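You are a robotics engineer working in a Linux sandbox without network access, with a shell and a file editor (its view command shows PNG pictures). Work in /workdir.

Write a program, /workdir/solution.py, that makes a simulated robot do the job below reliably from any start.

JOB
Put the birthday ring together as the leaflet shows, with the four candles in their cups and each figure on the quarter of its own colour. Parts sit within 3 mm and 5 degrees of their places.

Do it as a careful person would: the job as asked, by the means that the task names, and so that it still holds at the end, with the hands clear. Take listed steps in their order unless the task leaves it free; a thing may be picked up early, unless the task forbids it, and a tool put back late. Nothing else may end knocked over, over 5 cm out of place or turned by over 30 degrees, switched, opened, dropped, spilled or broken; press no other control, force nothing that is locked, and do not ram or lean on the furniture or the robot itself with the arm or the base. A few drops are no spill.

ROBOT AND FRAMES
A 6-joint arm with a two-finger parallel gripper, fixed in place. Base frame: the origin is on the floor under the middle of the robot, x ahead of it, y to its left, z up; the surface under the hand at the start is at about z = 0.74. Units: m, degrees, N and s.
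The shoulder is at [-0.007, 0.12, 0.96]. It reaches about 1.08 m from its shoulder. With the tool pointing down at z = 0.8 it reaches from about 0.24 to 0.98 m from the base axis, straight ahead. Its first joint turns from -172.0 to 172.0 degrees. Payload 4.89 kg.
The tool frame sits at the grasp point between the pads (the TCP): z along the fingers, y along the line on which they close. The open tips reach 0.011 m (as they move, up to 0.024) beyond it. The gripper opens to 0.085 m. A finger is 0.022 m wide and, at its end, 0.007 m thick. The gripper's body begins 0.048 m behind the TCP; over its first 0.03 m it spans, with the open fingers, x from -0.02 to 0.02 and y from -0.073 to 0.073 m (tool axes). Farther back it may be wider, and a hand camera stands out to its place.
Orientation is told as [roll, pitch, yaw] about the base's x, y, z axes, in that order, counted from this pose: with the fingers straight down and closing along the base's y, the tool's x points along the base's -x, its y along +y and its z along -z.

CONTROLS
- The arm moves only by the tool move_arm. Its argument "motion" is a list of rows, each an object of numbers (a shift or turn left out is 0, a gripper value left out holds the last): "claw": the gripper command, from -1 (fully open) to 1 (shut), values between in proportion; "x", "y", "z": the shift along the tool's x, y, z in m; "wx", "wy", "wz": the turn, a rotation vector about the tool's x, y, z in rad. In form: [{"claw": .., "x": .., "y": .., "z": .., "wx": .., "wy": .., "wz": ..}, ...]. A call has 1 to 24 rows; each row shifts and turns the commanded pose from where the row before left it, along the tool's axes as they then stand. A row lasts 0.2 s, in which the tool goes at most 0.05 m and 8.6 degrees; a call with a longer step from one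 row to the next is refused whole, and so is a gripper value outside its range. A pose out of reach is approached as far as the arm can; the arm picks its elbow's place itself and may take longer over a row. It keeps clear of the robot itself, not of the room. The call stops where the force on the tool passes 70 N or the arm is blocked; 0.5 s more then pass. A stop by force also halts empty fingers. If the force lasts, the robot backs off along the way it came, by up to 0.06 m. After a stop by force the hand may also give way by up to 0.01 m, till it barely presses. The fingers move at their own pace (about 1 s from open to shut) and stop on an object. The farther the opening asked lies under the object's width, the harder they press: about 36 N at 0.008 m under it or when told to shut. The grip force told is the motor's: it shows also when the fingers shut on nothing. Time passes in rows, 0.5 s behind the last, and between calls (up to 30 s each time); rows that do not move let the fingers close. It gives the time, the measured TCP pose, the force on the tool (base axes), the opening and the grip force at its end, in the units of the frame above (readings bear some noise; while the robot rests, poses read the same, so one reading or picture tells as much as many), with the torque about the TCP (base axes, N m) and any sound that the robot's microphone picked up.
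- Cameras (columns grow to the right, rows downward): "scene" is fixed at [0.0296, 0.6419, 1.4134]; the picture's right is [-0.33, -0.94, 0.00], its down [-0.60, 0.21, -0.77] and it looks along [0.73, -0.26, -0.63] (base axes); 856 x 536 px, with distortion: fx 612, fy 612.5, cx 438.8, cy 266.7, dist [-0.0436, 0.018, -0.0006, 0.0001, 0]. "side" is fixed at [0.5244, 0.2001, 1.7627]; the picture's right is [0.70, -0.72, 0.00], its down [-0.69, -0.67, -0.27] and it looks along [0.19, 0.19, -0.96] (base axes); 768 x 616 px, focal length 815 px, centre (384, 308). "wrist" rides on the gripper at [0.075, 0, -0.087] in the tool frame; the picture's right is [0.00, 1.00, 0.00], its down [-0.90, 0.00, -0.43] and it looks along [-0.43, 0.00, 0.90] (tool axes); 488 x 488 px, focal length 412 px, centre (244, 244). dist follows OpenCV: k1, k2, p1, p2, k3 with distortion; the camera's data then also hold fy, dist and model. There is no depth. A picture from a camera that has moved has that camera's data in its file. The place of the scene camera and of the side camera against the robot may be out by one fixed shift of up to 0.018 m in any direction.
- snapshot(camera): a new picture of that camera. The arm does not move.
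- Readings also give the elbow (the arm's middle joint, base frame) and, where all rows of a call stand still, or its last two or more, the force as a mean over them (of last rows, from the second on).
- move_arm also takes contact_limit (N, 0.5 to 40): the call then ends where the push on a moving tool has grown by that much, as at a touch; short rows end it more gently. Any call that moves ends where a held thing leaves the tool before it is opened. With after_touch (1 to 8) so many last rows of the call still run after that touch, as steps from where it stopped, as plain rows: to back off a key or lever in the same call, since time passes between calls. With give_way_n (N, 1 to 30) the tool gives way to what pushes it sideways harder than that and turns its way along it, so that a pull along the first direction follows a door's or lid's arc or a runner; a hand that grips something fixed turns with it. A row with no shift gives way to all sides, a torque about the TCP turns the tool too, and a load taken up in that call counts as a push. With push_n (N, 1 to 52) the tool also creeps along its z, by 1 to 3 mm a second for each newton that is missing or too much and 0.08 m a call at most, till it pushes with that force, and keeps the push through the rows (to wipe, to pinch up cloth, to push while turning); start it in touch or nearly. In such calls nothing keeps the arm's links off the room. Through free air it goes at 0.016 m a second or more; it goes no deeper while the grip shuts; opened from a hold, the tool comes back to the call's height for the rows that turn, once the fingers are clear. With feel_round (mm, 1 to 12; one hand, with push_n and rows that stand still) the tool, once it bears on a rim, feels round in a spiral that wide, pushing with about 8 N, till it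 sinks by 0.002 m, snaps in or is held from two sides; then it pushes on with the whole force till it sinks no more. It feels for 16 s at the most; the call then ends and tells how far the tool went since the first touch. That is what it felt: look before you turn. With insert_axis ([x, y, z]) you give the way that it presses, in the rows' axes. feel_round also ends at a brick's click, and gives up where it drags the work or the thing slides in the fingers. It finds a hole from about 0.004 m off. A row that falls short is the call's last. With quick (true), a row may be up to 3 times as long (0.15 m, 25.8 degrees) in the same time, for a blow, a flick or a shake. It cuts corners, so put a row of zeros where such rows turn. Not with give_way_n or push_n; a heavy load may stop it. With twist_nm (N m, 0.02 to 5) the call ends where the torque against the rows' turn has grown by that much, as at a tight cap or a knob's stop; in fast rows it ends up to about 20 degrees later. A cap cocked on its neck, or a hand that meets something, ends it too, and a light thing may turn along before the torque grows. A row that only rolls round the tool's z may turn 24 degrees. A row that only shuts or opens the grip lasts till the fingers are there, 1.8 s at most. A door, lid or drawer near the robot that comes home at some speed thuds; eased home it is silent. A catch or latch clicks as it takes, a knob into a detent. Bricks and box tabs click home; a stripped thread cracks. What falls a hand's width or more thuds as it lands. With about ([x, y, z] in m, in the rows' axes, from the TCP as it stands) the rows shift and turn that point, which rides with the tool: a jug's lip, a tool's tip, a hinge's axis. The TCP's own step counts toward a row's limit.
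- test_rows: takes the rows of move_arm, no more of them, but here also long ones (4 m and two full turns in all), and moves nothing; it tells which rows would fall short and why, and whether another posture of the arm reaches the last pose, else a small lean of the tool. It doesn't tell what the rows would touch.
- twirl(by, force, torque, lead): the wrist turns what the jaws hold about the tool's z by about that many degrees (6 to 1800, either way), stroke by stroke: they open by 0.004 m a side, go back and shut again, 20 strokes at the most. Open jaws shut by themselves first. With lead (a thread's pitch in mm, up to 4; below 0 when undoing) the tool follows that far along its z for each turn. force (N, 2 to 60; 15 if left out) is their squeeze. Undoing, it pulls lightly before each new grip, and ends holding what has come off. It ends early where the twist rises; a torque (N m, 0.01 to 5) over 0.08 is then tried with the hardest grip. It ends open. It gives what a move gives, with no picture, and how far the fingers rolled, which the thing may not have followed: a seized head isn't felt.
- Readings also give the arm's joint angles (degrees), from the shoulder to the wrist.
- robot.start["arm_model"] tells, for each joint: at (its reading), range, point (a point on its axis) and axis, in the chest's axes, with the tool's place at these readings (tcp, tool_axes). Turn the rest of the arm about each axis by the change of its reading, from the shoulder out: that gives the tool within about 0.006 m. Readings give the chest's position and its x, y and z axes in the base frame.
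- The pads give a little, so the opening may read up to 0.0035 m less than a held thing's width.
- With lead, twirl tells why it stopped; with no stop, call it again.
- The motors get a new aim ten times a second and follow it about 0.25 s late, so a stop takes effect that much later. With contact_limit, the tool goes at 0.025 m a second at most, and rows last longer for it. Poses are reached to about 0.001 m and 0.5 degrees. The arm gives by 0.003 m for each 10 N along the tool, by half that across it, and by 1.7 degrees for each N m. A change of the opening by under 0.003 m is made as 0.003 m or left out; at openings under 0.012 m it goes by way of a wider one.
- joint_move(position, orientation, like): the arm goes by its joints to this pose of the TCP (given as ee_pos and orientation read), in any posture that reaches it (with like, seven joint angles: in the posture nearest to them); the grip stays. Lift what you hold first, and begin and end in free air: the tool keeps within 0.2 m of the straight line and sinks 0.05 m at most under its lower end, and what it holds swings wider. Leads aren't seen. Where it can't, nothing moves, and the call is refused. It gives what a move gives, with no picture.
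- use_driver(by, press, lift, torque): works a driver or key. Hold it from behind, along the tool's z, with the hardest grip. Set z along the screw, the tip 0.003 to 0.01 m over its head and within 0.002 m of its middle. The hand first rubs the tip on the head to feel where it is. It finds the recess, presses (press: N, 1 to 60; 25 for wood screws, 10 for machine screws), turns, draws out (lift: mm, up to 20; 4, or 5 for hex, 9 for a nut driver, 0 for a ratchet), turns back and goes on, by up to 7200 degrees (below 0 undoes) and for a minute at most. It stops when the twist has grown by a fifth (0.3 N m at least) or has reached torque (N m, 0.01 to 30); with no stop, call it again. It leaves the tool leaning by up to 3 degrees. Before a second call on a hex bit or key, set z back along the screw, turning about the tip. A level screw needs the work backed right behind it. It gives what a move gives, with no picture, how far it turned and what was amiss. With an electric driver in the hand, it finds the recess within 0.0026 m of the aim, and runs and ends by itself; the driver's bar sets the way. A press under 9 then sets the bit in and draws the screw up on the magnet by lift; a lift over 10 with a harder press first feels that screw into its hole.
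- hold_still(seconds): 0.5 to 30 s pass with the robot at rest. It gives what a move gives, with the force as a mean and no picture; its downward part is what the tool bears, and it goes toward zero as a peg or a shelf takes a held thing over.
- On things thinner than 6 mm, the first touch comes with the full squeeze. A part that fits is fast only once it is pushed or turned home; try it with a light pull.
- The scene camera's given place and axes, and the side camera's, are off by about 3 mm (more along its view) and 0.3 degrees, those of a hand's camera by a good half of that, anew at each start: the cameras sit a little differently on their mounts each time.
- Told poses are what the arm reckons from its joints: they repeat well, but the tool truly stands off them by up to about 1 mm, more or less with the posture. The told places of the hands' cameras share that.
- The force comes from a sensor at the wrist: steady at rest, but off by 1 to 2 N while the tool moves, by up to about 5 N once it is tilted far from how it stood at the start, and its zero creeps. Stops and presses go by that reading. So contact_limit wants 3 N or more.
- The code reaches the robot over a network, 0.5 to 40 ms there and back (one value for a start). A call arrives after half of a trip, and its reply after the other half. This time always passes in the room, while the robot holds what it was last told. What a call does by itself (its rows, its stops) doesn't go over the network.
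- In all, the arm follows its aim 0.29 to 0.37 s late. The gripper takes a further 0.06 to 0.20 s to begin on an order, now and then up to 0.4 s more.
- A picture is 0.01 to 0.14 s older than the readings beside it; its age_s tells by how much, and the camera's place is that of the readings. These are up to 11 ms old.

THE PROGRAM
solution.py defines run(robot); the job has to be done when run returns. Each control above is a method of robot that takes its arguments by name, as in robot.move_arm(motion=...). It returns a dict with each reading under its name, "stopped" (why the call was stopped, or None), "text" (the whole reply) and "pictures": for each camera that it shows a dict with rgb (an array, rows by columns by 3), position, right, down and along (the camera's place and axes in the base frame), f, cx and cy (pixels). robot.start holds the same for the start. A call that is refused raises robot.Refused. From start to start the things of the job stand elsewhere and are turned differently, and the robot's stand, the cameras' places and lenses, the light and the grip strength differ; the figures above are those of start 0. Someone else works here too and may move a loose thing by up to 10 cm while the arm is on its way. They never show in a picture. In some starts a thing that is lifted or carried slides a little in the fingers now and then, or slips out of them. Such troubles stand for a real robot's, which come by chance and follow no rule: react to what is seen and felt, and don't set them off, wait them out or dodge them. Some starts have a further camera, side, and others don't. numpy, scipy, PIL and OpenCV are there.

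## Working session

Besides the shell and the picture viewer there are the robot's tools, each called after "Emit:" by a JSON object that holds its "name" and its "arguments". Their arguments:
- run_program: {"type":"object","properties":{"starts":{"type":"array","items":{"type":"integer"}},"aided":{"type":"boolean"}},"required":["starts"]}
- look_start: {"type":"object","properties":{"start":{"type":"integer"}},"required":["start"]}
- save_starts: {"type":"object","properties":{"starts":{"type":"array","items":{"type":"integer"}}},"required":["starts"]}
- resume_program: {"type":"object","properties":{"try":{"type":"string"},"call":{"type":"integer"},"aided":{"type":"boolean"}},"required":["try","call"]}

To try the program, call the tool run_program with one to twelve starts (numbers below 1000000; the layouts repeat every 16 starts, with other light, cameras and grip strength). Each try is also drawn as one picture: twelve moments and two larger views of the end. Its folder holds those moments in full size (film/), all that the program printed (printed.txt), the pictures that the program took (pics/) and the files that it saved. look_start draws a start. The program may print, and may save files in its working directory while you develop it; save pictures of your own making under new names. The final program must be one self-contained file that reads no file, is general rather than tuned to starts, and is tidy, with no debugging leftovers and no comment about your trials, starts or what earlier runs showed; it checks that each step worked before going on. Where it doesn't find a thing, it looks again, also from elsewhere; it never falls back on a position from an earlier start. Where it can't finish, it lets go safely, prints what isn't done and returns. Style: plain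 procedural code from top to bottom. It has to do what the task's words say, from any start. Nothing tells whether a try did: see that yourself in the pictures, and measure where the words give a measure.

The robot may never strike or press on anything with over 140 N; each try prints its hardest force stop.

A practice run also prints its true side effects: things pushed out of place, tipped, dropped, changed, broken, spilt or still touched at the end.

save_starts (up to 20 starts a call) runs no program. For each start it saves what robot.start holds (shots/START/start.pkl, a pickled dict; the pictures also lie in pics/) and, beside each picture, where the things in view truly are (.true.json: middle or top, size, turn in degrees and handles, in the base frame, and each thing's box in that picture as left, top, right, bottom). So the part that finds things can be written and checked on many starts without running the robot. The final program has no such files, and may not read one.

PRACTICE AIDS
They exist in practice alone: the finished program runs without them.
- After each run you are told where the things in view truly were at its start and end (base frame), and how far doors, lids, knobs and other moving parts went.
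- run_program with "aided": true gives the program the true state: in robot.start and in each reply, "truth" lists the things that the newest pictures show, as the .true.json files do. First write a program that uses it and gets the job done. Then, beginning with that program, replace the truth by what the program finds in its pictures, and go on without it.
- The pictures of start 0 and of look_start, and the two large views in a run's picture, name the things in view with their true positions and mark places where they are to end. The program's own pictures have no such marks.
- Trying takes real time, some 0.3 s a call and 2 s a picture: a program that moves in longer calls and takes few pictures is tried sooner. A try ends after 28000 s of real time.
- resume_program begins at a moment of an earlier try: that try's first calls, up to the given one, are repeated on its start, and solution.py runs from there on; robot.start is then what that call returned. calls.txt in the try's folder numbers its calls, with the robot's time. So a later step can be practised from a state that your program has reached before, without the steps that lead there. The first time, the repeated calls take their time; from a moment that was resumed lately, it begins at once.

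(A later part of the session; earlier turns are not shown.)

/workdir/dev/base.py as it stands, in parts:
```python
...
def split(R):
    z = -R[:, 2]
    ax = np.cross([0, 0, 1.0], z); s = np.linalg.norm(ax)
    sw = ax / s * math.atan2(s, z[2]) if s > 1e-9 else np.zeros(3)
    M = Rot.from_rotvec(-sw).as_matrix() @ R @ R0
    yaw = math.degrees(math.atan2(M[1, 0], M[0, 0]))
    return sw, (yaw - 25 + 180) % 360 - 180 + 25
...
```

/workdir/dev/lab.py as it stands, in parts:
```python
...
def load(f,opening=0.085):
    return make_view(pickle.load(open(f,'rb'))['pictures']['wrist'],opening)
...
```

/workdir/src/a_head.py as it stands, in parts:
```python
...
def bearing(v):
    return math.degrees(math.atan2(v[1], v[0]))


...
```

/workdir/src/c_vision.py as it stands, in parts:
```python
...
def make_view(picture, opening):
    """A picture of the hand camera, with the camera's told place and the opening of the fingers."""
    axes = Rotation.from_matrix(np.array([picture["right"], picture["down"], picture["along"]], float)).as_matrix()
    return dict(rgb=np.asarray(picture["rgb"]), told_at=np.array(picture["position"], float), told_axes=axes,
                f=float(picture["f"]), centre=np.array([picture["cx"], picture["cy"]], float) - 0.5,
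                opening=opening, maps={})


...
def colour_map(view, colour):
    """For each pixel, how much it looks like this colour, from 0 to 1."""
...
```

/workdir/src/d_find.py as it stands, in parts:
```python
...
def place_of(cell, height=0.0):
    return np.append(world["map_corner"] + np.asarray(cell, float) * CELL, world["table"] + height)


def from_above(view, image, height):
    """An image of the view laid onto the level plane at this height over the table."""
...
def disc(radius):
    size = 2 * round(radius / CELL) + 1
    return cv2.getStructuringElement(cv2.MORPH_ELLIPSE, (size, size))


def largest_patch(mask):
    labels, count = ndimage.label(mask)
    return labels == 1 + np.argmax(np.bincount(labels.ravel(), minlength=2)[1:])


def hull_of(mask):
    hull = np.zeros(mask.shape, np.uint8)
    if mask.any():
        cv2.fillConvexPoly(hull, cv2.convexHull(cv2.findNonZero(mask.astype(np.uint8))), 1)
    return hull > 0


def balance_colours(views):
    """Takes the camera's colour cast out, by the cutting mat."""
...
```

```bash
cd /workdir; cat src/e_move.py src/f_plan.py dev/devhead.py
```

```text
# ---------------------------------------------------------------- the arm

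class Trouble(Exception):
    """A step did not go as it should."""


def tool_axes(yaw, lean=0.0):
    """Fingers closing level and across the heading yaw, their tips swung towards it by lean."""
    return about_z(yaw) @ turn([0, -math.radians(lean), 0]) @ TOOL_DOWN


def angles_of(R):
    return Rotation.from_matrix(R @ TOOL_DOWN).as_euler("xyz", degrees=True)


def axes_of(angles):
    return Rotation.from_euler("xyz", angles, degrees=True).as_matrix() @ TOOL_DOWN


def measure_arm(start):
    """The arm's lengths, from the model that the robot gives."""
    model = start["arm_model"]
    points, axes = np.array(model["point"]), np.array(model["axis"])
    across = axes[1]
    upper, fore = (np.linalg.norm(np.cross(points[b] - points[a], across)) for a, b in ((1, 3), (3, 4)))
    world["arm"] = dict(foot=np.array(start["chest position"]) + points[0], length=upper + fore,
                        offset=(points[5] - points[0]) @ across, wrist=abs((points[6] - points[5]) @ axes[5]),
                        hand=(np.array(model["tcp"]) - points[5]) @ axes[6], roll=model["range"][6][1])


def posture(p, R):
    """For a tool pose: the reach to spare, the first and the last joint's angle, and the wrist's three joints."""
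    arm = world["arm"]
    centre = p - arm["hand"] * R[:, 2]
    out = centre - arm["foot"]
    first = bearing(out) - math.degrees(math.asin(min(1.0, arm["offset"] / math.hypot(out[0], out[1]))))
    across = heading(first + 90)
    onward = np.cross(R[:, 2], across)
    bend = np.linalg.norm(onward)
    onward = unit(onward)
    joint = centre - arm["wrist"] * onward
    stretch = np.linalg.norm(joint - arm["offset"] * across - arm["foot"])
    spare = min(arm["length"] - stretch, stretch - 0.25, 0.2 * (bend - 0.4))
    last = math.degrees(math.atan2(onward @ R[:, 1], -onward @ R[:, 0]))
    return spare, first, last, np.array([centre, joint, joint - arm["offset"] * across])


def reachable(p, R, spare=0.012):
    left, _, last, _ = posture(p, R)
    return left > spare and abs(last) < world["arm"]["roll"] - 700 * spare


def path_between(p0, R0, p1, R1, step=0.04, degrees=7.0):
    """Poses along the straight way between two, turning the way round that the last joint allows."""
    a0, a1 = angles_of(R0), angles_of(R1)
    (_, first0, last0, _), (_, first1, last1, _) = posture(p0, R0), posture(p1, R1)
    expected = (first1 - first0) - (last1 - last0)
    a1[2] = a0[2] + expected + wrapped(a1[2] - a0[2] - expected)
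    count = max(1, math.ceil(max(np.linalg.norm(p1 - p0) / step, np.linalg.norm(a1 - a0) / degrees)))
    return [(p0 + (p1 - p0) * k / count, axes_of(a0 + (a1 - a0) * k / count)) for k in range(count + 1)]


def rows_along(poses):
    rows = []
    for (p0, R0), (p1, R1) in zip(poses, poses[1:]):
        values = [*((p1 - p0) @ R0), *turn_vector(R0.T @ R1)]
        rows.append(dict(zip(("x", "y", "z", "wx", "wy", "wz"), map(float, values))))
    return rows


def claw_for(opening):
    return float(np.clip(1 - 2 * opening / FULL_OPENING, -1, 1))


def take_readings(reply):
    world["told_at"] = np.array(reply["ee_pos"], float)
    world.update(at=world["told_at"] - world["bias"], axes=axes_of(reply["orientation"]),
                 opening=float(reply["grip_width"]), force=np.array(reply["ft_force"], float))
    world["time"] = reply["t"]  # DEV
    return reply["stopped"]


def send(robot, rows, **options):
    """Runs the rows; returns why they were stopped, or None."""
    for first in range(0, len(rows), 24):
        reply = robot.move_arm(motion=rows[first:first + 24], **options)
        stopped = take_readings(reply)
        log("  move", len(rows), options, "t", reply["t"], world["at"].round(4), reply["orientation"], "F", reply["ft_force"], "w", reply["grip_width"], reply["grasp_force"], stopped, extra(reply))  # DEV
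        if stopped:
            return stopped
    return None


def move_to(robot, p, R, opening=None, step=0.04, **options):
    """Goes straight to a pose; returns why it was stopped, or None."""
    rows = rows_along(path_between(world["at"], world["axes"], p, R, step))
    if opening is not None:
        rows[0]["claw"] = claw_for(opening)
    return send(robot, rows, **options)


def settle_at(robot, p, R):
    """Corrects what is left over after a move."""
    for _ in range(3):
        log("   settle", ((world["at"] - p) * 1000).round(2), np.degrees(turn_vector(world["axes"] @ R.T)).round(2))  # DEV
        if level_distance(world["at"], p) < 0.00022 and np.linalg.norm(turn_vector(world["axes"].T @ R)) < 0.003:
            return
        move_to(robot, p, R)


def set_opening(robot, opening):
    send(robot, [{"claw": claw_for(opening)}])


def take_picture(robot):
    """A new view from the hand camera, which also tells the tool's pose more finely than the readings."""
    view = make_view(robot.snapshot(camera="wrist")["pictures"]["wrist"], world["opening"])
    world["at"], world["axes"] = tool_of(view)
    world["offsets"].append(world["told_at"] - world["at"])
    world["bias"] = np.median(world["offsets"], axis=0)
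    keep_view(view)  # DEV
    return view


# ---------------------------------------------------------------- keeping clear

def hand_boxes(opening):
    """The hand as boxes in the tool frame, as (low, high) corners; all but the pads have some room added."""
    half, tip = opening / 2, tip_reach(opening)
    boxes = [((-0.024, -half - 0.046, -0.08), (0.024, half + 0.046, -0.045)),
             ((-0.044, -0.044, -0.2), (0.044, 0.044, -0.074)),
             ((-0.068, -0.024, -0.13), (0.0, 0.024, -0.072)),
             ((0.04, -0.019, -0.125), (0.102, 0.019, -0.076))]
    for width, depth, front, back in ((0.011, 0.008, tip, tip - 0.02), (0.012, 0.019, tip - 0.014, tip - 0.04),
                                      (0.022, 0.034, tip - 0.036, -0.05)):
        boxes += [((-width, half, back), (width, half + depth, front)),
                  ((-width, -half - depth, back), (width, -half, front))]
    return np.array(boxes)


def distance_to_boxes(points, boxes):
    beyond = np.maximum(boxes[:, 0] - points[:, None], points[:, None] - boxes[:, 1])
    return float(np.min(np.linalg.norm(np.maximum(beyond, 0), axis=2) + np.minimum(beyond.max(axis=2), 0)))


def ground_clearance(points):
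    """How far points are clear of the table, the boards and the leaflet, above or beside them."""
    rise = points[:, 2] - ground_height(points, 0.002)
    for margin in (-0.002, -0.006):
        rise = np.maximum(rise, np.minimum(margin, points[:, 2] - ground_height(points, margin)))
    return float(rise.min())


def clearance(p, R, opening, parts, carried=None):
    """The least gap between the hand, with what it carries, and everything else."""
    boxes = hand_boxes(opening)
    shares = box_corners((0, 0.5, 1), (0, 0.5, 1), (0, 1))
    points = (boxes[:, None, 0] + shares * (boxes[:, None, 1] - boxes[:, None, 0])).reshape(-1, 3) @ R.T + p
    wrist = posture(p, R)[3]
    gap = min(ground_clearance(points), float(np.min(wrist[:, 2] - 0.075 - ground_height(wrist, 0.07))))
    load = None
    if carried is not None:
        load = to_base(carried, SHAPES[carried["kind"]]["skin"][::3]) @ R.T + p
        gap = min(gap, ground_clearance(load))
    for part in parts:
        if np.linalg.norm(middle_of(part) - p) < 0.4:
            skin = to_base(part, SHAPES[part["kind"]]["skin"][::2])
            gap = min(gap, distance_to_boxes((skin - p) @ R, boxes),
                      float(np.linalg.norm(skin[:, None] - wrist, axis=2).min()) - 0.075)
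            if load is not None and np.linalg.norm(middle_of(part) - p) < 0.22:
                gap = min(gap, float(np.linalg.norm(skin[::2, None] - load, axis=2).min()) - 0.003)
    return gap


def standing_parts():
    """The parts that are not in the hand."""
    return [part for part in world["parts"] if part is not world["held"]]


def raised(p, R, height):
    """The place at this height over p, drawn in towards the robot as far as the arm's reach asks."""
    above = np.array([p[0], p[1], max(p[2], height)])
    for _ in range(30):
        if posture(above, R)[0] > 0.008:
            break
        above = above - 0.005 * unit((above - world["arm"]["foot"]) * [1, 1, 0])
    return above


def travel(robot, p, R, opening=None):
    """Goes to a pose in free air: up as far as need be, across, and down."""
    start, start_axes = world["at"], world["axes"]
    width = max(world["opening"], opening or 0.0)
    carried = world["in_hand"] if world["held"] is not None else None
    needed = min(0.02, *(clearance(*pose, width, standing_parts(), carried) - 0.002
                         for pose in ((start, start_axes), (p, R))))
    for height in np.arange(min(start[2], p[2]), world["table"] + 0.36, 0.015):
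        high_start, high_end = raised(start, start_axes, height), raised(p, R, height)
        across = [(raised(q, Q, 0.0), Q) for q, Q in path_between(high_start, start_axes, high_end, R, 0.03)]
        if all(clearance(q, Q, width, standing_parts(), carried) > needed for q, Q in across[::-1]):
            break
    poses = [(start, start_axes)]
    for q, Q in across + [(p, R)]:
        if np.linalg.norm(q - poses[-1][0]) > 1e-5 or np.abs(Q - poses[-1][1]).max() > 1e-5:
            poses += path_between(*poses[-1], q, Q, 0.04, 7.5)[1:]
    rows = rows_along(poses) + [{"x": 0.0}]
    if opening is not None:
        rows[0]["claw"] = claw_for(opening)
    stopped = send(robot, rows)
    check_hold()
    if not stopped and np.linalg.norm(world["at"] - p) > 0.004:
        stopped = move_to(robot, p, R)
    if stopped or np.linalg.norm(world["at"] - p) > 0.004:
        raise Trouble("the arm did not get through: %s" % stopped)


def check_hold():
    """Raises if the part that should be in the fingers is gone."""
    part = world["held"]
    if part is not None and world["opening"] < world["held_width"] - 0.0045:
        world["held"] = None
        part["lost"] = True
        raise Trouble("the %s slipped out of the fingers" % name_of(part))


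# ---------------------------------------------------------------- choosing grips

# Where a turned part is gripped: height on it, width there, the most of the pads that lies beyond
# that height, and the height of what the finger tips must stay above (all in mm).
GRIPS = {"cup": (9.0, 16.8, 6.0, 1.2), "egg": (17.0, 32.2, 12.0, 0.0), "beehive": (9.6, 33.2, 8.0, 0.0),
         "spruce": (10.0, 36.2, 8.0, 0.0), "toadstool": (25.0, 37.8, 12.0, 0.0), "candle": (56.0, 12.7, 21.0, 0.0)}
FINGER_ROOM = 0.016


def width_of(part):
    return RING_OUTER - RING_INNER if part["kind"] == "quarter" else GRIPS[part["kind"]][1] * MM


def lies(part):
    return tilt_of(part["R"]) > 28


def grip_pose(part, grip):
    """The tool's pose for a grip: (turn about the part, lean, where on a quarter)."""
    yaw, lean, where = grip
    tip = tip_reach(width_of(part))
    sine, cosine = abs(math.sin(math.radians(lean))), math.cos(math.radians(lean))
    if part["kind"] == "quarter":
        R = part["R"] @ tool_axes(where - 90 + yaw, lean)
        tips = to_base(part, (RING_MIDDLE - 0.0005) * heading(where) + (0.004 + 0.011 * sine) * UP)
        return tips - tip * R[:, 2] + 0.008 * (R[:, 2] + cosine * part["R"][:, 2]), R
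    height, _, depth, floor = (value * MM for value in GRIPS[part["kind"]])
    axis = part["R"][:, 2]
    if not lies(part):
        R = swing(UP, axis) @ tool_axes(yaw, lean)
        depth = min(depth, (height - floor - 0.0025 - 0.011 * sine) / cosine)
        return part["p"] + height * axis + (depth - tip) * R[:, 2], R
    R = tool_axes(bearing(axis) + yaw, lean)
    point = part["p"] + height * axis
    depth = min(depth, (point[2] - float(ground_height(point)) - 0.002 - 0.011 * sine) / cosine)
    if part["kind"] == "cup":
        return lying_cup_grip(part, R, tip), R
    return point + (depth - tip) * R[:, 2], R


def lying_cup_grip(part, R, tip):
    """The TCP for a lying cup: the pads' lower corner just over the flange and a little past the axis."""
    axis = part["R"][:, 2]
    side = -np.sign(R[:, 0] @ axis)
    past = unit(np.cross(R[:, 1], axis))
    corner = part["p"] + 0.003 * axis + 0.003 * past * -np.sign(past[2])
    return corner - tip * R[:, 2] - side * 0.011 * R[:, 0]


def possible_grips(part):
    """All grips to be considered, each with what speaks against it."""
    if part["kind"] == "quarter":
        return [(0.05 * abs(lean) + 0.04 * abs(where - 90), (yaw, lean, where)) for yaw in (0, 180)
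                for lean in range(-25, 26, 5) for where in (90, 82, 98, 106, 114)]
    if lies(part):
        return [(0.01 * abs(lean), (yaw, lean, 0)) for yaw in (0, 180) for lean in range(-55, 56, 5)]
    most = 15 if part["kind"] == "cup" else 30
    return [(0.05 * abs(lean) + 0.002 * abs(wrapped(yaw - bearing(part["p"]))), (yaw, lean, 0))
            for yaw in range(0, 360, 15) for lean in range(-most, most + 1, 5)]


def relative(part, p, R):
    """The part in the frame of a tool at p, R."""
    return dict(part, p=(part["p"] - p) @ R, R=R.T @ part["R"], sunk=False)


def carried_to(in_hand, p, R):
    """The part in the hand when the tool is at p, R."""
    return dict(in_hand, p=p + R @ in_hand["p"], R=R @ in_hand["R"])


def tool_for(in_hand, target, yaw=None):
    """The tool pose that brings the part in the hand to its target; a turned part with the hand at yaw."""
    if in_hand["kind"] == "quarter":
        R = target["R"] @ in_hand["R"].T
    else:
        R = swing(TOOL_DOWN @ in_hand["R"][:, 2], target["R"][:, 2]) @ TOOL_DOWN
        R = turn(target["R"][:, 2] * math.radians(yaw - angles_of(R)[2])) @ R
    return target["p"] - R @ in_hand["p"], R


def pose_cost(p, R, part, others):
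    """What speaks against gripping or letting go at this pose; infinite if it cannot be done."""
    if not (reachable(p, R) and reachable(p + 0.045 * UP, R, 0.007) and reachable(p - 0.07 * R[:, 2], R, 0.005)):
        return math.inf
    opening = width_of(part) + FINGER_ROOM
    gap = min(clearance(p, R, opening, others), clearance(p - 0.025 * R[:, 2], R, opening, others))
    beside = clearance(p + 0.012 * UP, R, opening + 0.008, others)
    if gap < -0.005:
        return math.inf
    return 1500 * max(0.0, 0.0015 - gap) + 150 * max(0.0, 0.01 - beside) + 40 * max(0.0, 0.03 - posture(p, R)[0])


def best_setting(in_hand, target, others):
    """The best way to hold the hand at the target: its cost and the hand's yaw."""
    if in_hand["kind"] == "quarter":
        return pose_cost(*tool_for(in_hand, target), in_hand, others), None
    inward = bearing(world["site"]["p"] - target["p"])
    best = (math.inf, None)
    for turned in (0, 180, 15, -15, 165, -165, 30, -30, 150, -150, 50, -50, 130, -130, 70, -70, 110, -110, 90, -90):
        cost = 0.01 * min(abs(turned), 180 - abs(turned))
        if cost >= best[0]:
            break
        cost += pose_cost(*tool_for(in_hand, target, inward + turned), in_hand, others)
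        if cost < best[0]:
            best = (cost, inward + turned)
    return best


def choose_grip(part, target, avoid=()):
    """The best grip that both picks the part up and brings it to the target: its cost, and the grip or None."""
    others = [other for other in world["parts"] if other is not part]
    best, settings = (math.inf, None), {}
    for cost, grip in sorted(possible_grips(part)):
        if cost >= best[0]:
            break
        p, R = grip_pose(part, grip)
        cost += pose_cost(p, R, part, others) + 2.0 * sum(abs(wrapped(grip[0] - g[0])) < 40 for g in avoid)
        if cost >= best[0]:
            continue
        key = grip if part["kind"] == "quarter" or lies(part) else grip[1]
        if key not in settings:
            in_hand = relative(part, p, R)
            slant = math.degrees(math.acos(np.clip(-in_hand["R"][2, 2], -1, 1)))
            settings[key] = math.inf
            if slant < 62:
                settings[key] = best_setting(in_hand, target, others)[0] + 0.03 * slant * lies(part)
        if cost + settings[key] < best[0]:
            best = (cost + settings[key], grip)
    return best


def room_for_ring(centre, others):
    """How much room a ring with its middle here has to the boards, the leaflet, the table's edge and the parts."""
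    room = float(sample(world["on_table"].astype(np.float32), cell_of(centre)[None, None])[0, 0]) - 0.02
    for radius in np.arange(0.04, 0.2, 0.01):
        circle = centre + radius * np.array([heading(a) for a in range(0, 360, 10)])
        if ground_height(circle).max() > world["table"]:
            room = min(room, radius - 0.005)
            break
    for part in others:
        skin = to_base(part, SHAPES[part["kind"]]["skin"][::4])
        room = min(room, float(np.linalg.norm((skin - centre)[:, :2], axis=1).min()))
    return room - RING_OUTER


def choose_site(quarters):
    """A free place for the ring, well within reach, and turned so that every quarter can be set in."""
    red = quarters["red"]
    others = [part for part in world["parts"] if part is not red]
    sites = []
    for offset in box_corners(np.arange(-0.45, 0.451, 0.02), np.arange(-0.45, 0.451, 0.02), (0,)):
        centre = red["p"] * [1, 1, 0] + world["table"] * UP + offset
        reach = level_distance(centre, world["arm"]["foot"])
        if 0.45 < reach < 0.76:
            room = room_for_ring(centre, others)
            sites.append((60 * max(0.0, 0.055 - room) + 500 * max(0.0, 0.012 - room) + 20 * max(0.0, abs(reach - 0.6) - 0.04)
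                          + 2 * np.linalg.norm(offset), tuple(centre)))
    centre = np.array(min(sites)[1])
    best = (math.inf, None)
    for turned in (0, 20, -20, 40, -40, 60, -60, 90, -90):
        cost = 0.01 * abs(turned)
        if cost >= best[0]:
            break
        yaw = bearing(red["R"][:, 0]) + turned
        for k, colour in enumerate(RING_ORDER):
            if colour in quarters and cost < best[0]:
                cost += min(50.0, choose_grip(quarters[colour], dict(p=centre, R=about_z(yaw + 90 * k)))[0])
        if cost < best[0]:
            best = (cost, dict(p=centre, R=about_z(yaw)))
    return best[1]


import pickle, time
_LOG = open("log.txt", "w")
_N = [0]
def log(*a):
    print(*a, file=_LOG, flush=True)
def extra(reply):
    known = ("t:", "ee_pos", "orientation", "ft_force", "torque", "grip_width", "grasp_force", "joint", "elbow", "chest")
    return " | ".join(l for l in reply["text"].split("\n") if not l.startswith(known))
def keep_view(view):
    _N[0] += 1
    view["n"] = _N[0]
    log(" picture", _N[0])
    st = {k: v for k, v in world.items() if k not in ("searched", "on_table", "offsets", "views")}
    pickle.dump((dict(view, rgb=None, maps={}), st), open("v%03d.pkl" % _N[0], "wb"))
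def pose_text(part):
    return "%s p %s tilt %.1f yaw %.2f" % (name_of(part), part["p"].round(4), tilt_of(part["R"]), bearing(part["R"][:, 0 if part["kind"] == "quarter" else 2]))
```

View /workdir/start0/pics/000_scene.png

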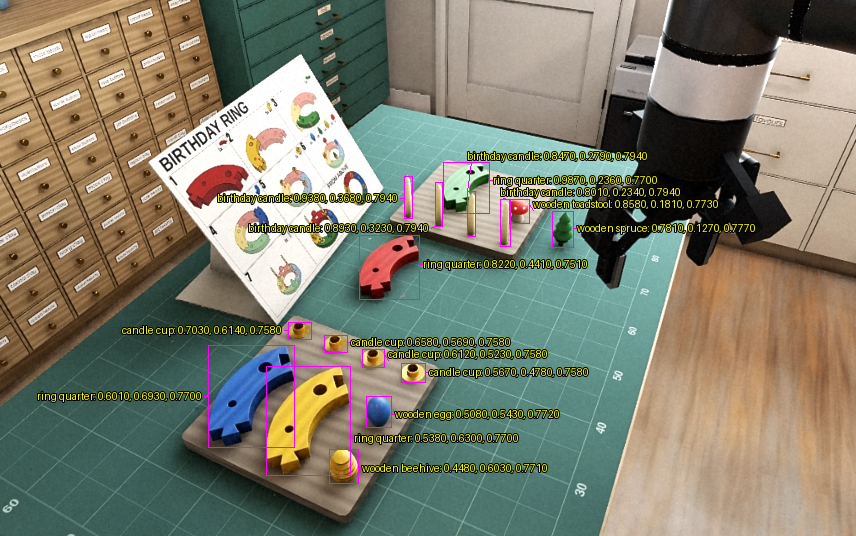

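```bash
cd /workdir; cat dev/lab.py dev/base.py dev/ex2.py dev/t6.py; ls runs runs/007_start0 shots | head -120
```

```text
import sys,pickle,glob,json,time,os
src=''.join(open(f).read() for f in sorted(glob.glob('/workdir/src/*.py')))
exec(compile(src,'all_src','exec'))
open('/workdir/dev/all_src','w').write(src)
np.set_printoptions(precision=4,suppress=True,linewidth=160)
world.update(mount=np.zeros(6),gains=np.ones(3,np.float32),table=0.74)
def load(f,opening=0.085):
    return make_view(pickle.load(open(f,'rb'))['pictures']['wrist'],opening)
def true_quarter(t,colour):
    R=about_z(t['yaw']); c=np.array(t['centre'])
    return new_part('quarter',colour,c-R@np.array([0,0.0805,0.011]),R)
def draw(view,parts,scale=2,crop=None,span=3,fingers=False):
    im=cv2.resize(np.ascontiguousarray(view['rgb'][:,:,::-1]),None,fx=scale,fy=scale,interpolation=cv2.INTER_CUBIC)
    if fingers:
        cs,_=cv2.findContours(cv2.resize(finger_mask(view),None,fx=scale,fy=scale),cv2.RETR_LIST,cv2.CHAIN_APPROX_NONE); cv2.drawContours(im,cs,-1,(255,255,0),1)
    for part in parts:
        pts,px,n,s=visible_contour(view,part,[o for o in parts if o is not part])
        if not len(px): continue
        m,t=find_edges(view,part['colour'],px,n,s,span)
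        for a,b,c in zip(px,m,t):
            cv2.circle(im,tuple(int(v) for v in ((a+0.5)*scale-0.5)*8),8 if scale>1.2 else 4,(255,255,255) if abs(b)<1.2 and c>0.1 else (255,0,255),-1,shift=3)
    if crop is not None:
        c=(project(view,middle_of(parts[0]))*scale).astype(int); h=int(crop*scale)
        im=cv2.copyMakeBorder(im,h,h,h,h,0); c=np.clip(c,0,488*scale-1).astype(int); im=im[c[1]:c[1]+2*h,c[0]:c[0]+2*h]
    return im
def grid(ims,cols,out='/workdir/v/a.png'):
    ims=list(ims)
    while len(ims)%cols: ims.append(ims[0]*0)
    cv2.imwrite(out,np.vstack([np.hstack(ims[j:j+cols]) for j in range(0,len(ims),cols)]))
def true_parts(T):
    out=[]; cols=iter(RING_ORDER)
    for t in T:
        k=t['name'].split()[-1]
        if k=='quarter': out.append(true_quarter(t,next(cols))); continue
        pr=SHAPES[k]['profile']; a=np.radians(t['tilt'])
        q=new_part(k,COLOUR_OF[k],np.array(t['centre'])-SHAPES[k]['middle'],np.eye(3)); q['sunk']=t['foot_top_z'][0]>0.743; q['tilt']=t['tilt']
        out.append(q)
    return out
import math, pickle, time
import numpy as np, cv2
from scipy.spatial.transform import Rotation as Rot
R0 = np.diag([-1.0, 1.0, -1.0])
CAM_P = np.array([0.0745, 0, -0.087])
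S = {}
def rz(a): return Rot.from_euler('z', a, degrees=True).as_matrix()
def ry(a): return Rot.from_euler('y', a, degrees=True).as_matrix()
def note(r):
    S['r'] = r
    S['p'] = np.array(r['ee_pos'], float)
    S['R'] = Rot.from_euler('xyz', r['orientation'], degrees=True).as_matrix() @ R0
    return r
def split(R):
    z = -R[:, 2]
    ax = np.cross([0, 0, 1.0], z); s = np.linalg.norm(ax)
    sw = ax / s * math.atan2(s, z[2]) if s > 1e-9 else np.zeros(3)
    M = Rot.from_rotvec(-sw).as_matrix() @ R @ R0
    yaw = math.degrees(math.atan2(M[1, 0], M[0, 0]))
    return sw, (yaw - 25 + 180) % 360 - 180 + 25
def rows_to(p0, Ra, p1, Rb, step=0.04, turn=7.0):
    s0, y0 = split(Ra); s1, y1 = split(Rb)
    n = max(1, int(math.ceil(max(np.linalg.norm(p1 - p0) / step, (abs(y1 - y0) + math.degrees(np.linalg.norm(s1 - s0))) / turn))))
    Rs = [Rot.from_rotvec(s0 + (s1 - s0) * i / n).as_matrix() @ rz(y0 + (y1 - y0) * i / n) @ R0 for i in range(n + 1)]
    rows = []
    for i in range(n):
        d = Rs[i].T @ (p1 - p0) / n
        w = Rot.from_matrix(Rs[i].T @ Rs[i + 1]).as_rotvec()
        rows.append(dict(zip(['x', 'y', 'z', 'wx', 'wy', 'wz'], map(float, [*d, *w]))))
    return rows
def goto(robot, p, R, claw=None, step=0.04, **kw):
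    p = np.array(p, float)
    rows = rows_to(S['p'], S['R'], p, R, step)
    if claw is not None: rows[0]['claw'] = claw
    for i in range(0, len(rows), 24):
        r = note(robot.move_arm(motion=rows[i:i + 24], **kw))
    e = np.linalg.norm(S['p'] - p)
    if e > 0.004 or r['stopped']:
        print('goto', np.round(p, 4), 'err mm', np.round((S['p'] - p) * 1000, 1), 'deg', round(math.degrees(np.linalg.norm(Rot.from_matrix(S['R'].T @ R).as_rotvec())), 2), r['stopped'], 't', r['t'])
    return r
def shot(robot, name, cam='wrist'):
    r = robot.snapshot(camera=cam); r['pose'] = (S['p'], S['R']); r['read'] = S['r']['text']
    pickle.dump(r, open(name + '.pkl', 'wb'))
    return r
def view_pose(target, dist, yaw, lean):
    R = rz(yaw) @ ry(-lean) @ R0
    along = R @ np.array([-0.43, 0, 0.903])
    return np.array(target) - dist * along - R @ CAM_P, R
def run(robot):
    note(robot.start)
    T = robot.start['truth']
    pickle.dump(T, open('truth.pkl', 'wb'))
    k = 0
    for r, bs in [(0.72, range(-9, 70, 13)), (0.47, range(69, -10, -26))]:
        for b in bs:
            goto(robot, [r * math.cos(math.radians(b)), r * math.sin(math.radians(b)), 1.0], rz(b) @ R0, step=0.048)
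            shot(robot, 'sw%02d' % k); k += 1
    red = [t for t in T if t['name'] == 'ring quarter' and t['centre'][2] < 0.76][0]
    c = np.array(red['centre'])
    for k, (yaw, lean, d) in enumerate([(-110, 0, 0.24), (-40, 0, 0.22), (35, 18, 0.24), (110, 0, 0.22), (170, 0, 0.24)]):
        p, R = view_pose(c, d, yaw, lean)
        if k == 0: goto(robot, p + [-0.05, -0.05, 0.1], R)
        goto(robot, p, R)
        note(robot.hold_still(seconds=0.5))
        shot(robot, 'red%d' % k)
exec(open('/workdir/dev/lab.py').read())
print({k:[(round(a),round(b*1000)) for a,b in resting_poses(k)] for k in PROFILES})
for d in sorted(glob.glob(sys.argv[1])):
    T=true_parts(pickle.load(open(d+'/truth.pkl','rb')))
    vs=[load(f) for f in sorted(glob.glob(d+'/sw*.pkl'))]
    world['map_corner']=np.array([0.65,0.38])-CELL*CELLS/2
    t=time.time(); balance_colours(vs); map_table(vs); t1=time.time()
    parts=[]
    for c in RING_ORDER:
        q=find_quarter(vs,c,parts)
        if q: parts.append(q)
    t2=time.time()
    parts+=find_small_parts(vs,['cup']*4+['candle']*4+list(FIGURE_OF.values()),parts)
    print(d,len(parts),'t %.1f %.1f %.1f'%(t1-t,t2-t1,time.time()-t2),[(c[:2].round(3).tolist(),round(bearing(a[:,0]))) for c,a in world['boards']+[world['leaflet']]])
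    o=[]
    for q in parts:
        e=min(np.linalg.norm(middle_of(q)-middle_of(t)) for t in T if name_of(t)==name_of(q))
        o.append('%s %.2f e%.0f%s'%(name_of(q)[:5],q['share'],e*1000,'' if q.get('sunk') or q['kind']=='quarter' else ' TILT%.0f'%tilt_of(q['R'])))
    print('   ',' | '.join(o))
runs:
002_start9
004_start4
005_start4
006_start4
007_start0
007_start11
007_start12
007_start13
007_start2
007_start9

runs/007_start0:
calls.txt
film
film.png
pics
printed.txt
red0.pkl
red1.pkl
red2.pkl
red3.pkl
red4.pkl
solution.py
sw00.pkl
sw01.pkl
sw02.pkl
sw03.pkl
sw04.pkl
sw05.pkl
sw06.pkl
sw07.pkl
sw08.pkl
sw09.pkl
sw10.pkl
truth.pkl

shots:
0
1
10
100
101
102
103
104
105
106
107
108
109
11
110
111
112
113
114
12
13
14
15
16
18
2
20
25
27
3
4
5
6
7
8
9
```

```bash
cd /workdir
python3 - <<'E'
import pickle,json,glob
s=pickle.load(open('shots/0/start.pkl','rb'))
print(s.keys()); print({k:(v if k!='rgb' else v.shape) for k,v in s['pictures']['scene'].items()})
print(json.dumps(json.load(open(glob.glob('shots/0/pics/*scene*.true.json')[0])))[:1500])
print(pickle.load(open('runs/007_start0/truth.pkl','rb'))[:3])
E
cat > dev/t7.py <<'E'
exec(open('/workdir/dev/lab.py').read())
for d in sorted(glob.glob('/workdir/shots/*'),key=lambda s:int(s.split('/')[-1])):
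    s=pickle.load(open(d+'/start.pkl','rb'))
    v=make_view(s['pictures']['scene'],0.085)
    world['map_corner']=np.array([-0.2,-0.6]); 
    CELL=0.004
    m=from_above(v,colour_map(v,'mat'),0.0)>0.5
    m=largest_patch(cv2.morphologyEx(m.astype(np.uint8),cv2.MORPH_OPEN,disc(0.015)))
    P=np.argwhere(hull_of(m))[:,::-1]*CELL+world['map_corner']
    P=P[np.linalg.norm(P,axis=1)<1.05]
    T=json.load(open(glob.glob(d+'/pics/*scene*.true.json')[0]))
    T=T if isinstance(T,list) else T['things']
    c=np.array([t.get('centre',t.get('middle')) for t in T])
    b=[bearing(x) for x in c]; r=np.linalg.norm(c[:,:2],axis=1)
    print(d.split('/')[-1],P.mean(0).round(2),round(bearing(P.mean(0))),len(T),'b',round(min(b)),round(max(b)),'r',r.min().round(2),r.max().round(2), np.round(s['ee_pos'],2))
E
python3 dev/t7.py
```

```text
dict_keys(['stopped', 'text', 't', 'ee_pos', 'orientation', 'ft_force', 'torque', 'grip_width', 'grasp_force', 'joint angles', 'elbow', 'chest position', 'chest axes', 'pictures', 'arm_model'])
{'position': array([0.0296, 0.6419, 1.4134]), 'right': array([-0.3299, -0.944 ,  0.    ]), 'down': array([-0.5983,  0.2091, -0.7735]), 'along': array([ 0.7302, -0.2552, -0.6338]), 'f': 612.0, 'cx': 438.8, 'cy': 266.7, 'fy': 612.5, 'dist': array([-0.0436,  0.018 , -0.0006,  0.0001,  0.    ]), 'model': 'radial', 'age_s': 0.03, 'rgb': (536, 856, 3)}
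{"time_s": 0.0, "things": [{"name": "ring quarter", "centre": [0.822, 0.441, 0.751], "size": [0.162, 0.069, 0.022], "yaw": -49.0, "tilt": 0, "foot_top_z": [0.74, 0.762], "box": [359, 235, 419, 299]}, {"name": "candle cup", "centre": [0.567, 0.478, 0.758], "size": [0.033, 0.033, 0.026], "yaw": -45.0, "tilt": 0, "foot_top_z": [0.745, 0.771], "box": [401, 363, 425, 382]}, {"name": "birthday candle", "centre": [0.801, 0.234, 0.794], "size": [0.013, 0.013, 0.1], "yaw": -46.0, "tilt": 0, "foot_top_z": [0.744, 0.844], "box": [500, 199, 510, 246]}, {"name": "wooden toadstool", "centre": [0.858, 0.181, 0.773], "size": [0.038, 0.038, 0.056], "yaw": -46.0, "tilt": 0, "foot_top_z": [0.745, 0.801], "box": [509, 199, 529, 223]}, {"name": "ring quarter", "centre": [0.538, 0.63, 0.77], "size": [0.162, 0.069, 0.022], "yaw": -45.0, "tilt": 0, "foot_top_z": [0.759, 0.781], "box": [266, 366, 350, 475]}, {"name": "candle cup", "centre": [0.612, 0.523, 0.758], "size": [0.033, 0.033, 0.026], "yaw": -45.0, "tilt": 0, "foot_top_z": [0.745, 0.771], "box": [362, 349, 384, 367]}, {"name": "birthday candle", "centre": [0.847, 0.279, 0.794], "size": [0.013, 0.013, 0.1], "yaw": -46.0, "tilt": 0, "foot_top_z": [0.744, 0.844], "box": [467, 191, 475, 236]}, {"name": "wooden beehive", "centre": [0.448, 0.603, 0.771], "size": [0.033, 0.033, 0.051], "yaw": -45.0, "tilt": 0, "foot_top_z": [0.745, 0.796], "box": [329, 449, 358, 483]}, {"name": "ring quarter", "centre": [0.987, 0.236, 0.77], "size": [0.162, 0.069, 
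[{'name': 'ring quarter', 'centre': [0.822, 0.441, 0.751], 'size': [0.162, 0.069, 0.022], 'yaw': -49.0, 'tilt': 0, 'foot_top_z': [0.74, 0.762]}, {'name': 'candle cup', 'centre': [0.567, 0.478, 0.758], 'size': [0.033, 0.033, 0.026], 'yaw': -45.0, 'tilt': 0, 'foot_top_z': [0.745, 0.771]}, {'name': 'birthday candle', 'centre': [0.801, 0.234, 0.794], 'size': [0.013, 0.013, 0.1], 'yaw': -46.0, 'tilt': 0, 'foot_top_z': [0.744, 0.844]}]
0 [0.72 0.28] 21 16 b 9 53 r 0.74 1.01 [0.35 0.32 1.08]
1 [0.69 0.33] 26 16 b 6 53 r 0.74 1.03 [ 0.55 -0.08  1.07]
2 [0.4  0.49] 50 16 b 11 64 r 0.59 0.85 [0.34 0.29 1.04]
3 [0.56 0.47] 40 16 b 10 62 r 0.68 0.93 [0.52 0.21 0.99]
4 [0.64 0.32] 27 16 b 1 59 r 0.63 0.93 [0.47 0.27 1.06]
5 [0.57 0.45] 38 16 b 7 53 r 0.74 1.02 [ 0.63 -0.09  1.04]
6 [0.64 0.41] 33 16 b 6 53 r 0.74 1.03 [0.56 0.19 0.99]
7 [0.58 0.47] 39 16 b 8 57 r 0.74 1.02 [0.37 0.53 1.02]
8 [0.68 0.21] 18 16 b 2 59 r 0.64 0.93 [0.56 0.   1.03]
9 [0.59 0.3 ] 27 16 b 4 54 r 0.69 1.0 [0.45 0.28 0.99]
10 [0.6  0.36] 31 16 b 11 67 r 0.65 0.87 [ 0.44 -0.    1.  ]
11 [0.59 0.21] 20 16 b 9 62 r 0.69 0.94 [0.51 0.21 1.08]
12 [0.62 0.36] 30 16 b -1 50 r 0.69 1.03 [0.24 0.5  1.06]
13 [0.47 0.48] 46 16 b 6 63 r 0.64 0.9 [0.1  0.57 0.98]
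14 [0.68 0.36] 28 16 b 8 58 r 0.71 1.01 [ 0.5  -0.01  0.99]
15 [0.54 0.45] 40 16 b 7 63 r 0.64 0.9 [0.23 0.58 1.03]
16 [0.56 0.47] 40 16 b 9 53 r 0.74 1.01 [0.56 0.28 1.03]
18 [0.57 0.35] 31 16 b 11 64 r 0.59 0.85 [0.56 0.01 1.03]
20 [0.55 0.41] 37 16 b 1 59 r 0.63 0.93 [0.44 0.3  1.06]
25 [0.64 0.38] 30 16 b 4 54 r 0.69 1.0 [0.45 0.24 1.04]
27 [0.63 0.37] 30 16 b 9 62 r 0.69 0.94 [0.61 0.01 1.06]
100 [0.57 0.4 ] 35 16 b 1 59 r 0.63 0.93 [0.24 0.38 1.09]
101 [0.57 0.44] 38 16 b 7 53 r 0.74 1.02 [0.37 0.21 1.  ]
102 [0.62 0.4 ] 33 16 b 6 53 r 0.74 1.03 [0.33 0.45 1.  ]
103 [0.61 0.4 ] 33 16 b 8 57 r 0.74 1.02 [0.38 0.4  1.05]
104 [0.56 0.41] 36 16 b 2 59 r 0.64 0.93 [0.44 0.31 1.05]
105 [0.59 0.41] 35 16 b 4 54 r 0.69 1.0 [0.16 0.61 1.09]
106 [0.41 0.57] 54 16 b 11 67 r 0.64 0.87 [0.17 0.42 1.02]
107 [0.65 0.33] 27 16 b 9 62 r 0.69 0.94 [0.18 0.41 1.05]
108 [0.61 0.38] 32 16 b -1 50 r 0.69 1.03 [0.36 0.38 1.01]
109 [0.53 0.44] 39 16 b 6 63 r 0.64 0.9 [0.38 0.38 1.  ]
110 [0.64 0.39] 32 16 b 8 58 r 0.71 1.01 [0.56 0.07 1.04]
111 [0.53 0.45] 40 16 b 7 63 r 0.64 0.9 [0.32 0.47 1.06]
112 [0.63 0.38] 31 16 b 9 53 r 0.74 1.01 [ 0.62 -0.03  1.03]
113 [0.62 0.41] 34 16 b 6 53 r 0.74 1.03 [0.32 0.5  1.05]
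114 [0.51 0.43] 40 16 b 11 64 r 0.59 0.85 [0.18 0.55 1.06]
```

```bash
cd /workdir; cat > dev/t7.py <<'E'
exec(open('/workdir/dev/lab.py').read())
o=[]
for d in sorted(glob.glob('/workdir/shots/*'),key=lambda s:int(s.split('/')[-1])):
    s=pickle.load(open(d+'/start.pkl','rb'))
    v=make_view(s['pictures']['scene'],0.085)
    world['map_corner']=np.array([-0.1,-0.45]); 
    world['gains']=np.ones(3,np.float32)
    balance_colours([v])
    m=from_above(v,colour_map(v,'mat'),0.0)>0.5
    m=hull_of(cv2.morphologyEx(m.astype(np.uint8),cv2.MORPH_OPEN,disc(0.03)))
    out=[]
    for c in ('red','green','blue'):
        e=cv2.GaussianBlur(from_above(v,colour_map(v,c),0.03),(0,0),8)*m
        _,pk,_,cell=cv2.minMaxLoc(e); p=place_of(cell)
        out.append('%s %.2f b%3.0f r%.2f'%(c,pk,bearing(p),np.linalg.norm(p[:2])))
    T=json.load(open(glob.glob(d+'/pics/*scene*.true.json')[0]))['things']
    c=np.array([t['centre'] for t in T])
    b=[bearing(x) for x in c]
    print(d.split('/')[-1],out,'true red',round(b[0]),'b',round(min(b)),round(max(b)))
E
python3 dev/t7.py
```

```text
0 ['red 0.82 b 29 r0.94', 'green 0.38 b 10 r0.81', 'blue 0.81 b 49 r0.94'] true red 28 b 9 53
1 ['red 0.81 b 30 r0.93', 'green 0.64 b 14 r1.03', 'blue 0.79 b 49 r0.93'] true red 30 b 6 53
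2 ['red 0.80 b 37 r0.76', 'green 0.83 b 14 r0.84', 'blue 0.87 b 59 r0.79'] true red 37 b 11 64
3 ['red 0.80 b 36 r0.88', 'green 0.79 b 18 r0.93', 'blue 0.83 b 57 r0.90'] true red 36 b 10 62
4 ['red 0.88 b 34 r0.81', 'green 0.70 b 12 r0.92', 'blue 0.85 b 53 r0.82'] true red 33 b 1 59
5 ['red 0.85 b 34 r0.94', 'green 0.80 b 15 r1.01', 'blue 0.85 b 51 r0.92'] true red 33 b 7 53
6 ['red 0.81 b 27 r0.95', 'green 0.76 b 13 r1.04', 'blue 0.82 b 50 r0.94'] true red 27 b 6 53
7 ['red 0.82 b 32 r0.95', 'green 0.82 b 16 r1.01', 'blue 0.86 b 54 r0.94'] true red 31 b 8 57
8 ['red 0.83 b 30 r0.84', 'green 0.72 b 12 r0.94', 'blue 0.83 b 53 r0.83'] true red 29 b 2 59
9 ['red 0.80 b 28 r0.88', 'green 0.80 b 11 r1.00', 'blue 0.83 b 50 r0.87'] true red 29 b 4 54
10 ['red 0.88 b 41 r0.80', 'green 0.83 b 18 r0.86', 'blue 0.87 b 60 r0.84'] true red 40 b 11 67
11 ['red 0.84 b 38 r0.86', 'green 0.55 b 16 r0.94', 'blue 0.83 b 56 r0.88'] true red 38 b 9 62
12 ['red 0.82 b 28 r0.87', 'green 0.79 b  9 r1.02', 'blue 0.83 b 47 r0.87'] true red 28 b -1 50
13 ['red 0.83 b 36 r0.81', 'green 0.84 b 15 r0.90', 'blue 0.88 b 58 r0.85'] true red 35 b 6 63
14 ['red 0.89 b 32 r0.91', 'green 0.47 b 16 r1.02', 'blue 0.86 b 52 r0.93'] true red 32 b 8 58
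15 ['red 0.86 b 33 r0.84', 'green 0.83 b 15 r0.90', 'blue 0.87 b 58 r0.84'] true red 33 b 7 63
16 ['red 0.82 b 29 r0.93', 'green 0.81 b 15 r1.01', 'blue 0.87 b 52 r0.93'] true red 28 b 9 53
18 ['red 0.86 b 39 r0.74', 'green 0.38 b 14 r0.58', 'blue 0.84 b 57 r0.78'] true red 37 b 11 64
20 ['red 0.76 b 34 r0.83', 'green 0.79 b 12 r0.92', 'blue 0.83 b 55 r0.82'] true red 33 b 1 59
25 ['red 0.78 b 30 r0.87', 'green 0.67 b 12 r0.98', 'blue 0.77 b 50 r0.88'] true red 29 b 4 54
27 ['red 0.84 b 38 r0.85', 'green 0.82 b 15 r0.94', 'blue 0.84 b 57 r0.87'] true red 38 b 9 62
100 ['red 0.76 b 33 r0.85', 'green 0.78 b 12 r0.94', 'blue 0.82 b 54 r0.84'] true red 33 b 1 59
101 ['red 0.84 b 32 r0.92', 'green 0.80 b 13 r1.00', 'blue 0.86 b 50 r0.90'] true red 33 b 7 53
102 ['red 0.88 b 26 r0.92', 'green 0.85 b 12 r1.02', 'blue 0.89 b 50 r0.92'] true red 27 b 6 53
103 ['red 0.84 b 31 r0.93', 'green 0.85 b 16 r1.00', 'blue 0.87 b 54 r0.92'] true red 31 b 8 57
104 ['red 0.80 b 29 r0.84', 'green 0.78 b 12 r0.93', 'blue 0.82 b 54 r0.83'] true red 29 b 2 59
105 ['red 0.80 b 29 r0.87', 'green 0.81 b 11 r1.00', 'blue 0.84 b 51 r0.87'] true red 29 b 4 54
106 ['red 0.81 b 40 r0.81', 'green 0.77 b 18 r0.86', 'blue 0.80 b 60 r0.84'] true red 40 b 11 67
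107 ['red 0.82 b 39 r0.85', 'green 0.55 b 17 r0.91', 'blue 0.81 b 57 r0.87'] true red 38 b 9 62
108 ['red 0.82 b 30 r0.86', 'green 0.78 b 10 r1.01', 'blue 0.83 b 48 r0.87'] true red 28 b -1 50
109 ['red 0.78 b 35 r0.83', 'green 0.78 b 14 r0.92', 'blue 0.81 b 57 r0.85'] true red 35 b 6 63
110 ['red 0.83 b 33 r0.90', 'green 0.72 b 16 r1.00', 'blue 0.81 b 53 r0.92'] true red 32 b 8 58
111 ['red 0.84 b 33 r0.83', 'green 0.81 b 16 r0.90', 'blue 0.86 b 58 r0.84'] true red 33 b 7 63
112 ['red 0.80 b 28 r0.93', 'green 0.81 b 14 r1.01', 'blue 0.83 b 50 r0.92'] true red 28 b 9 53
113 ['red 0.83 b 30 r0.92', 'green 0.85 b 13 r1.02', 'blue 0.88 b 50 r0.92'] true red 30 b 6 53
114 ['red 0.77 b 38 r0.77', 'green 0.79 b 14 r0.85', 'blue 0.82 b 59 r0.80'] true red 37 b 11 64
```

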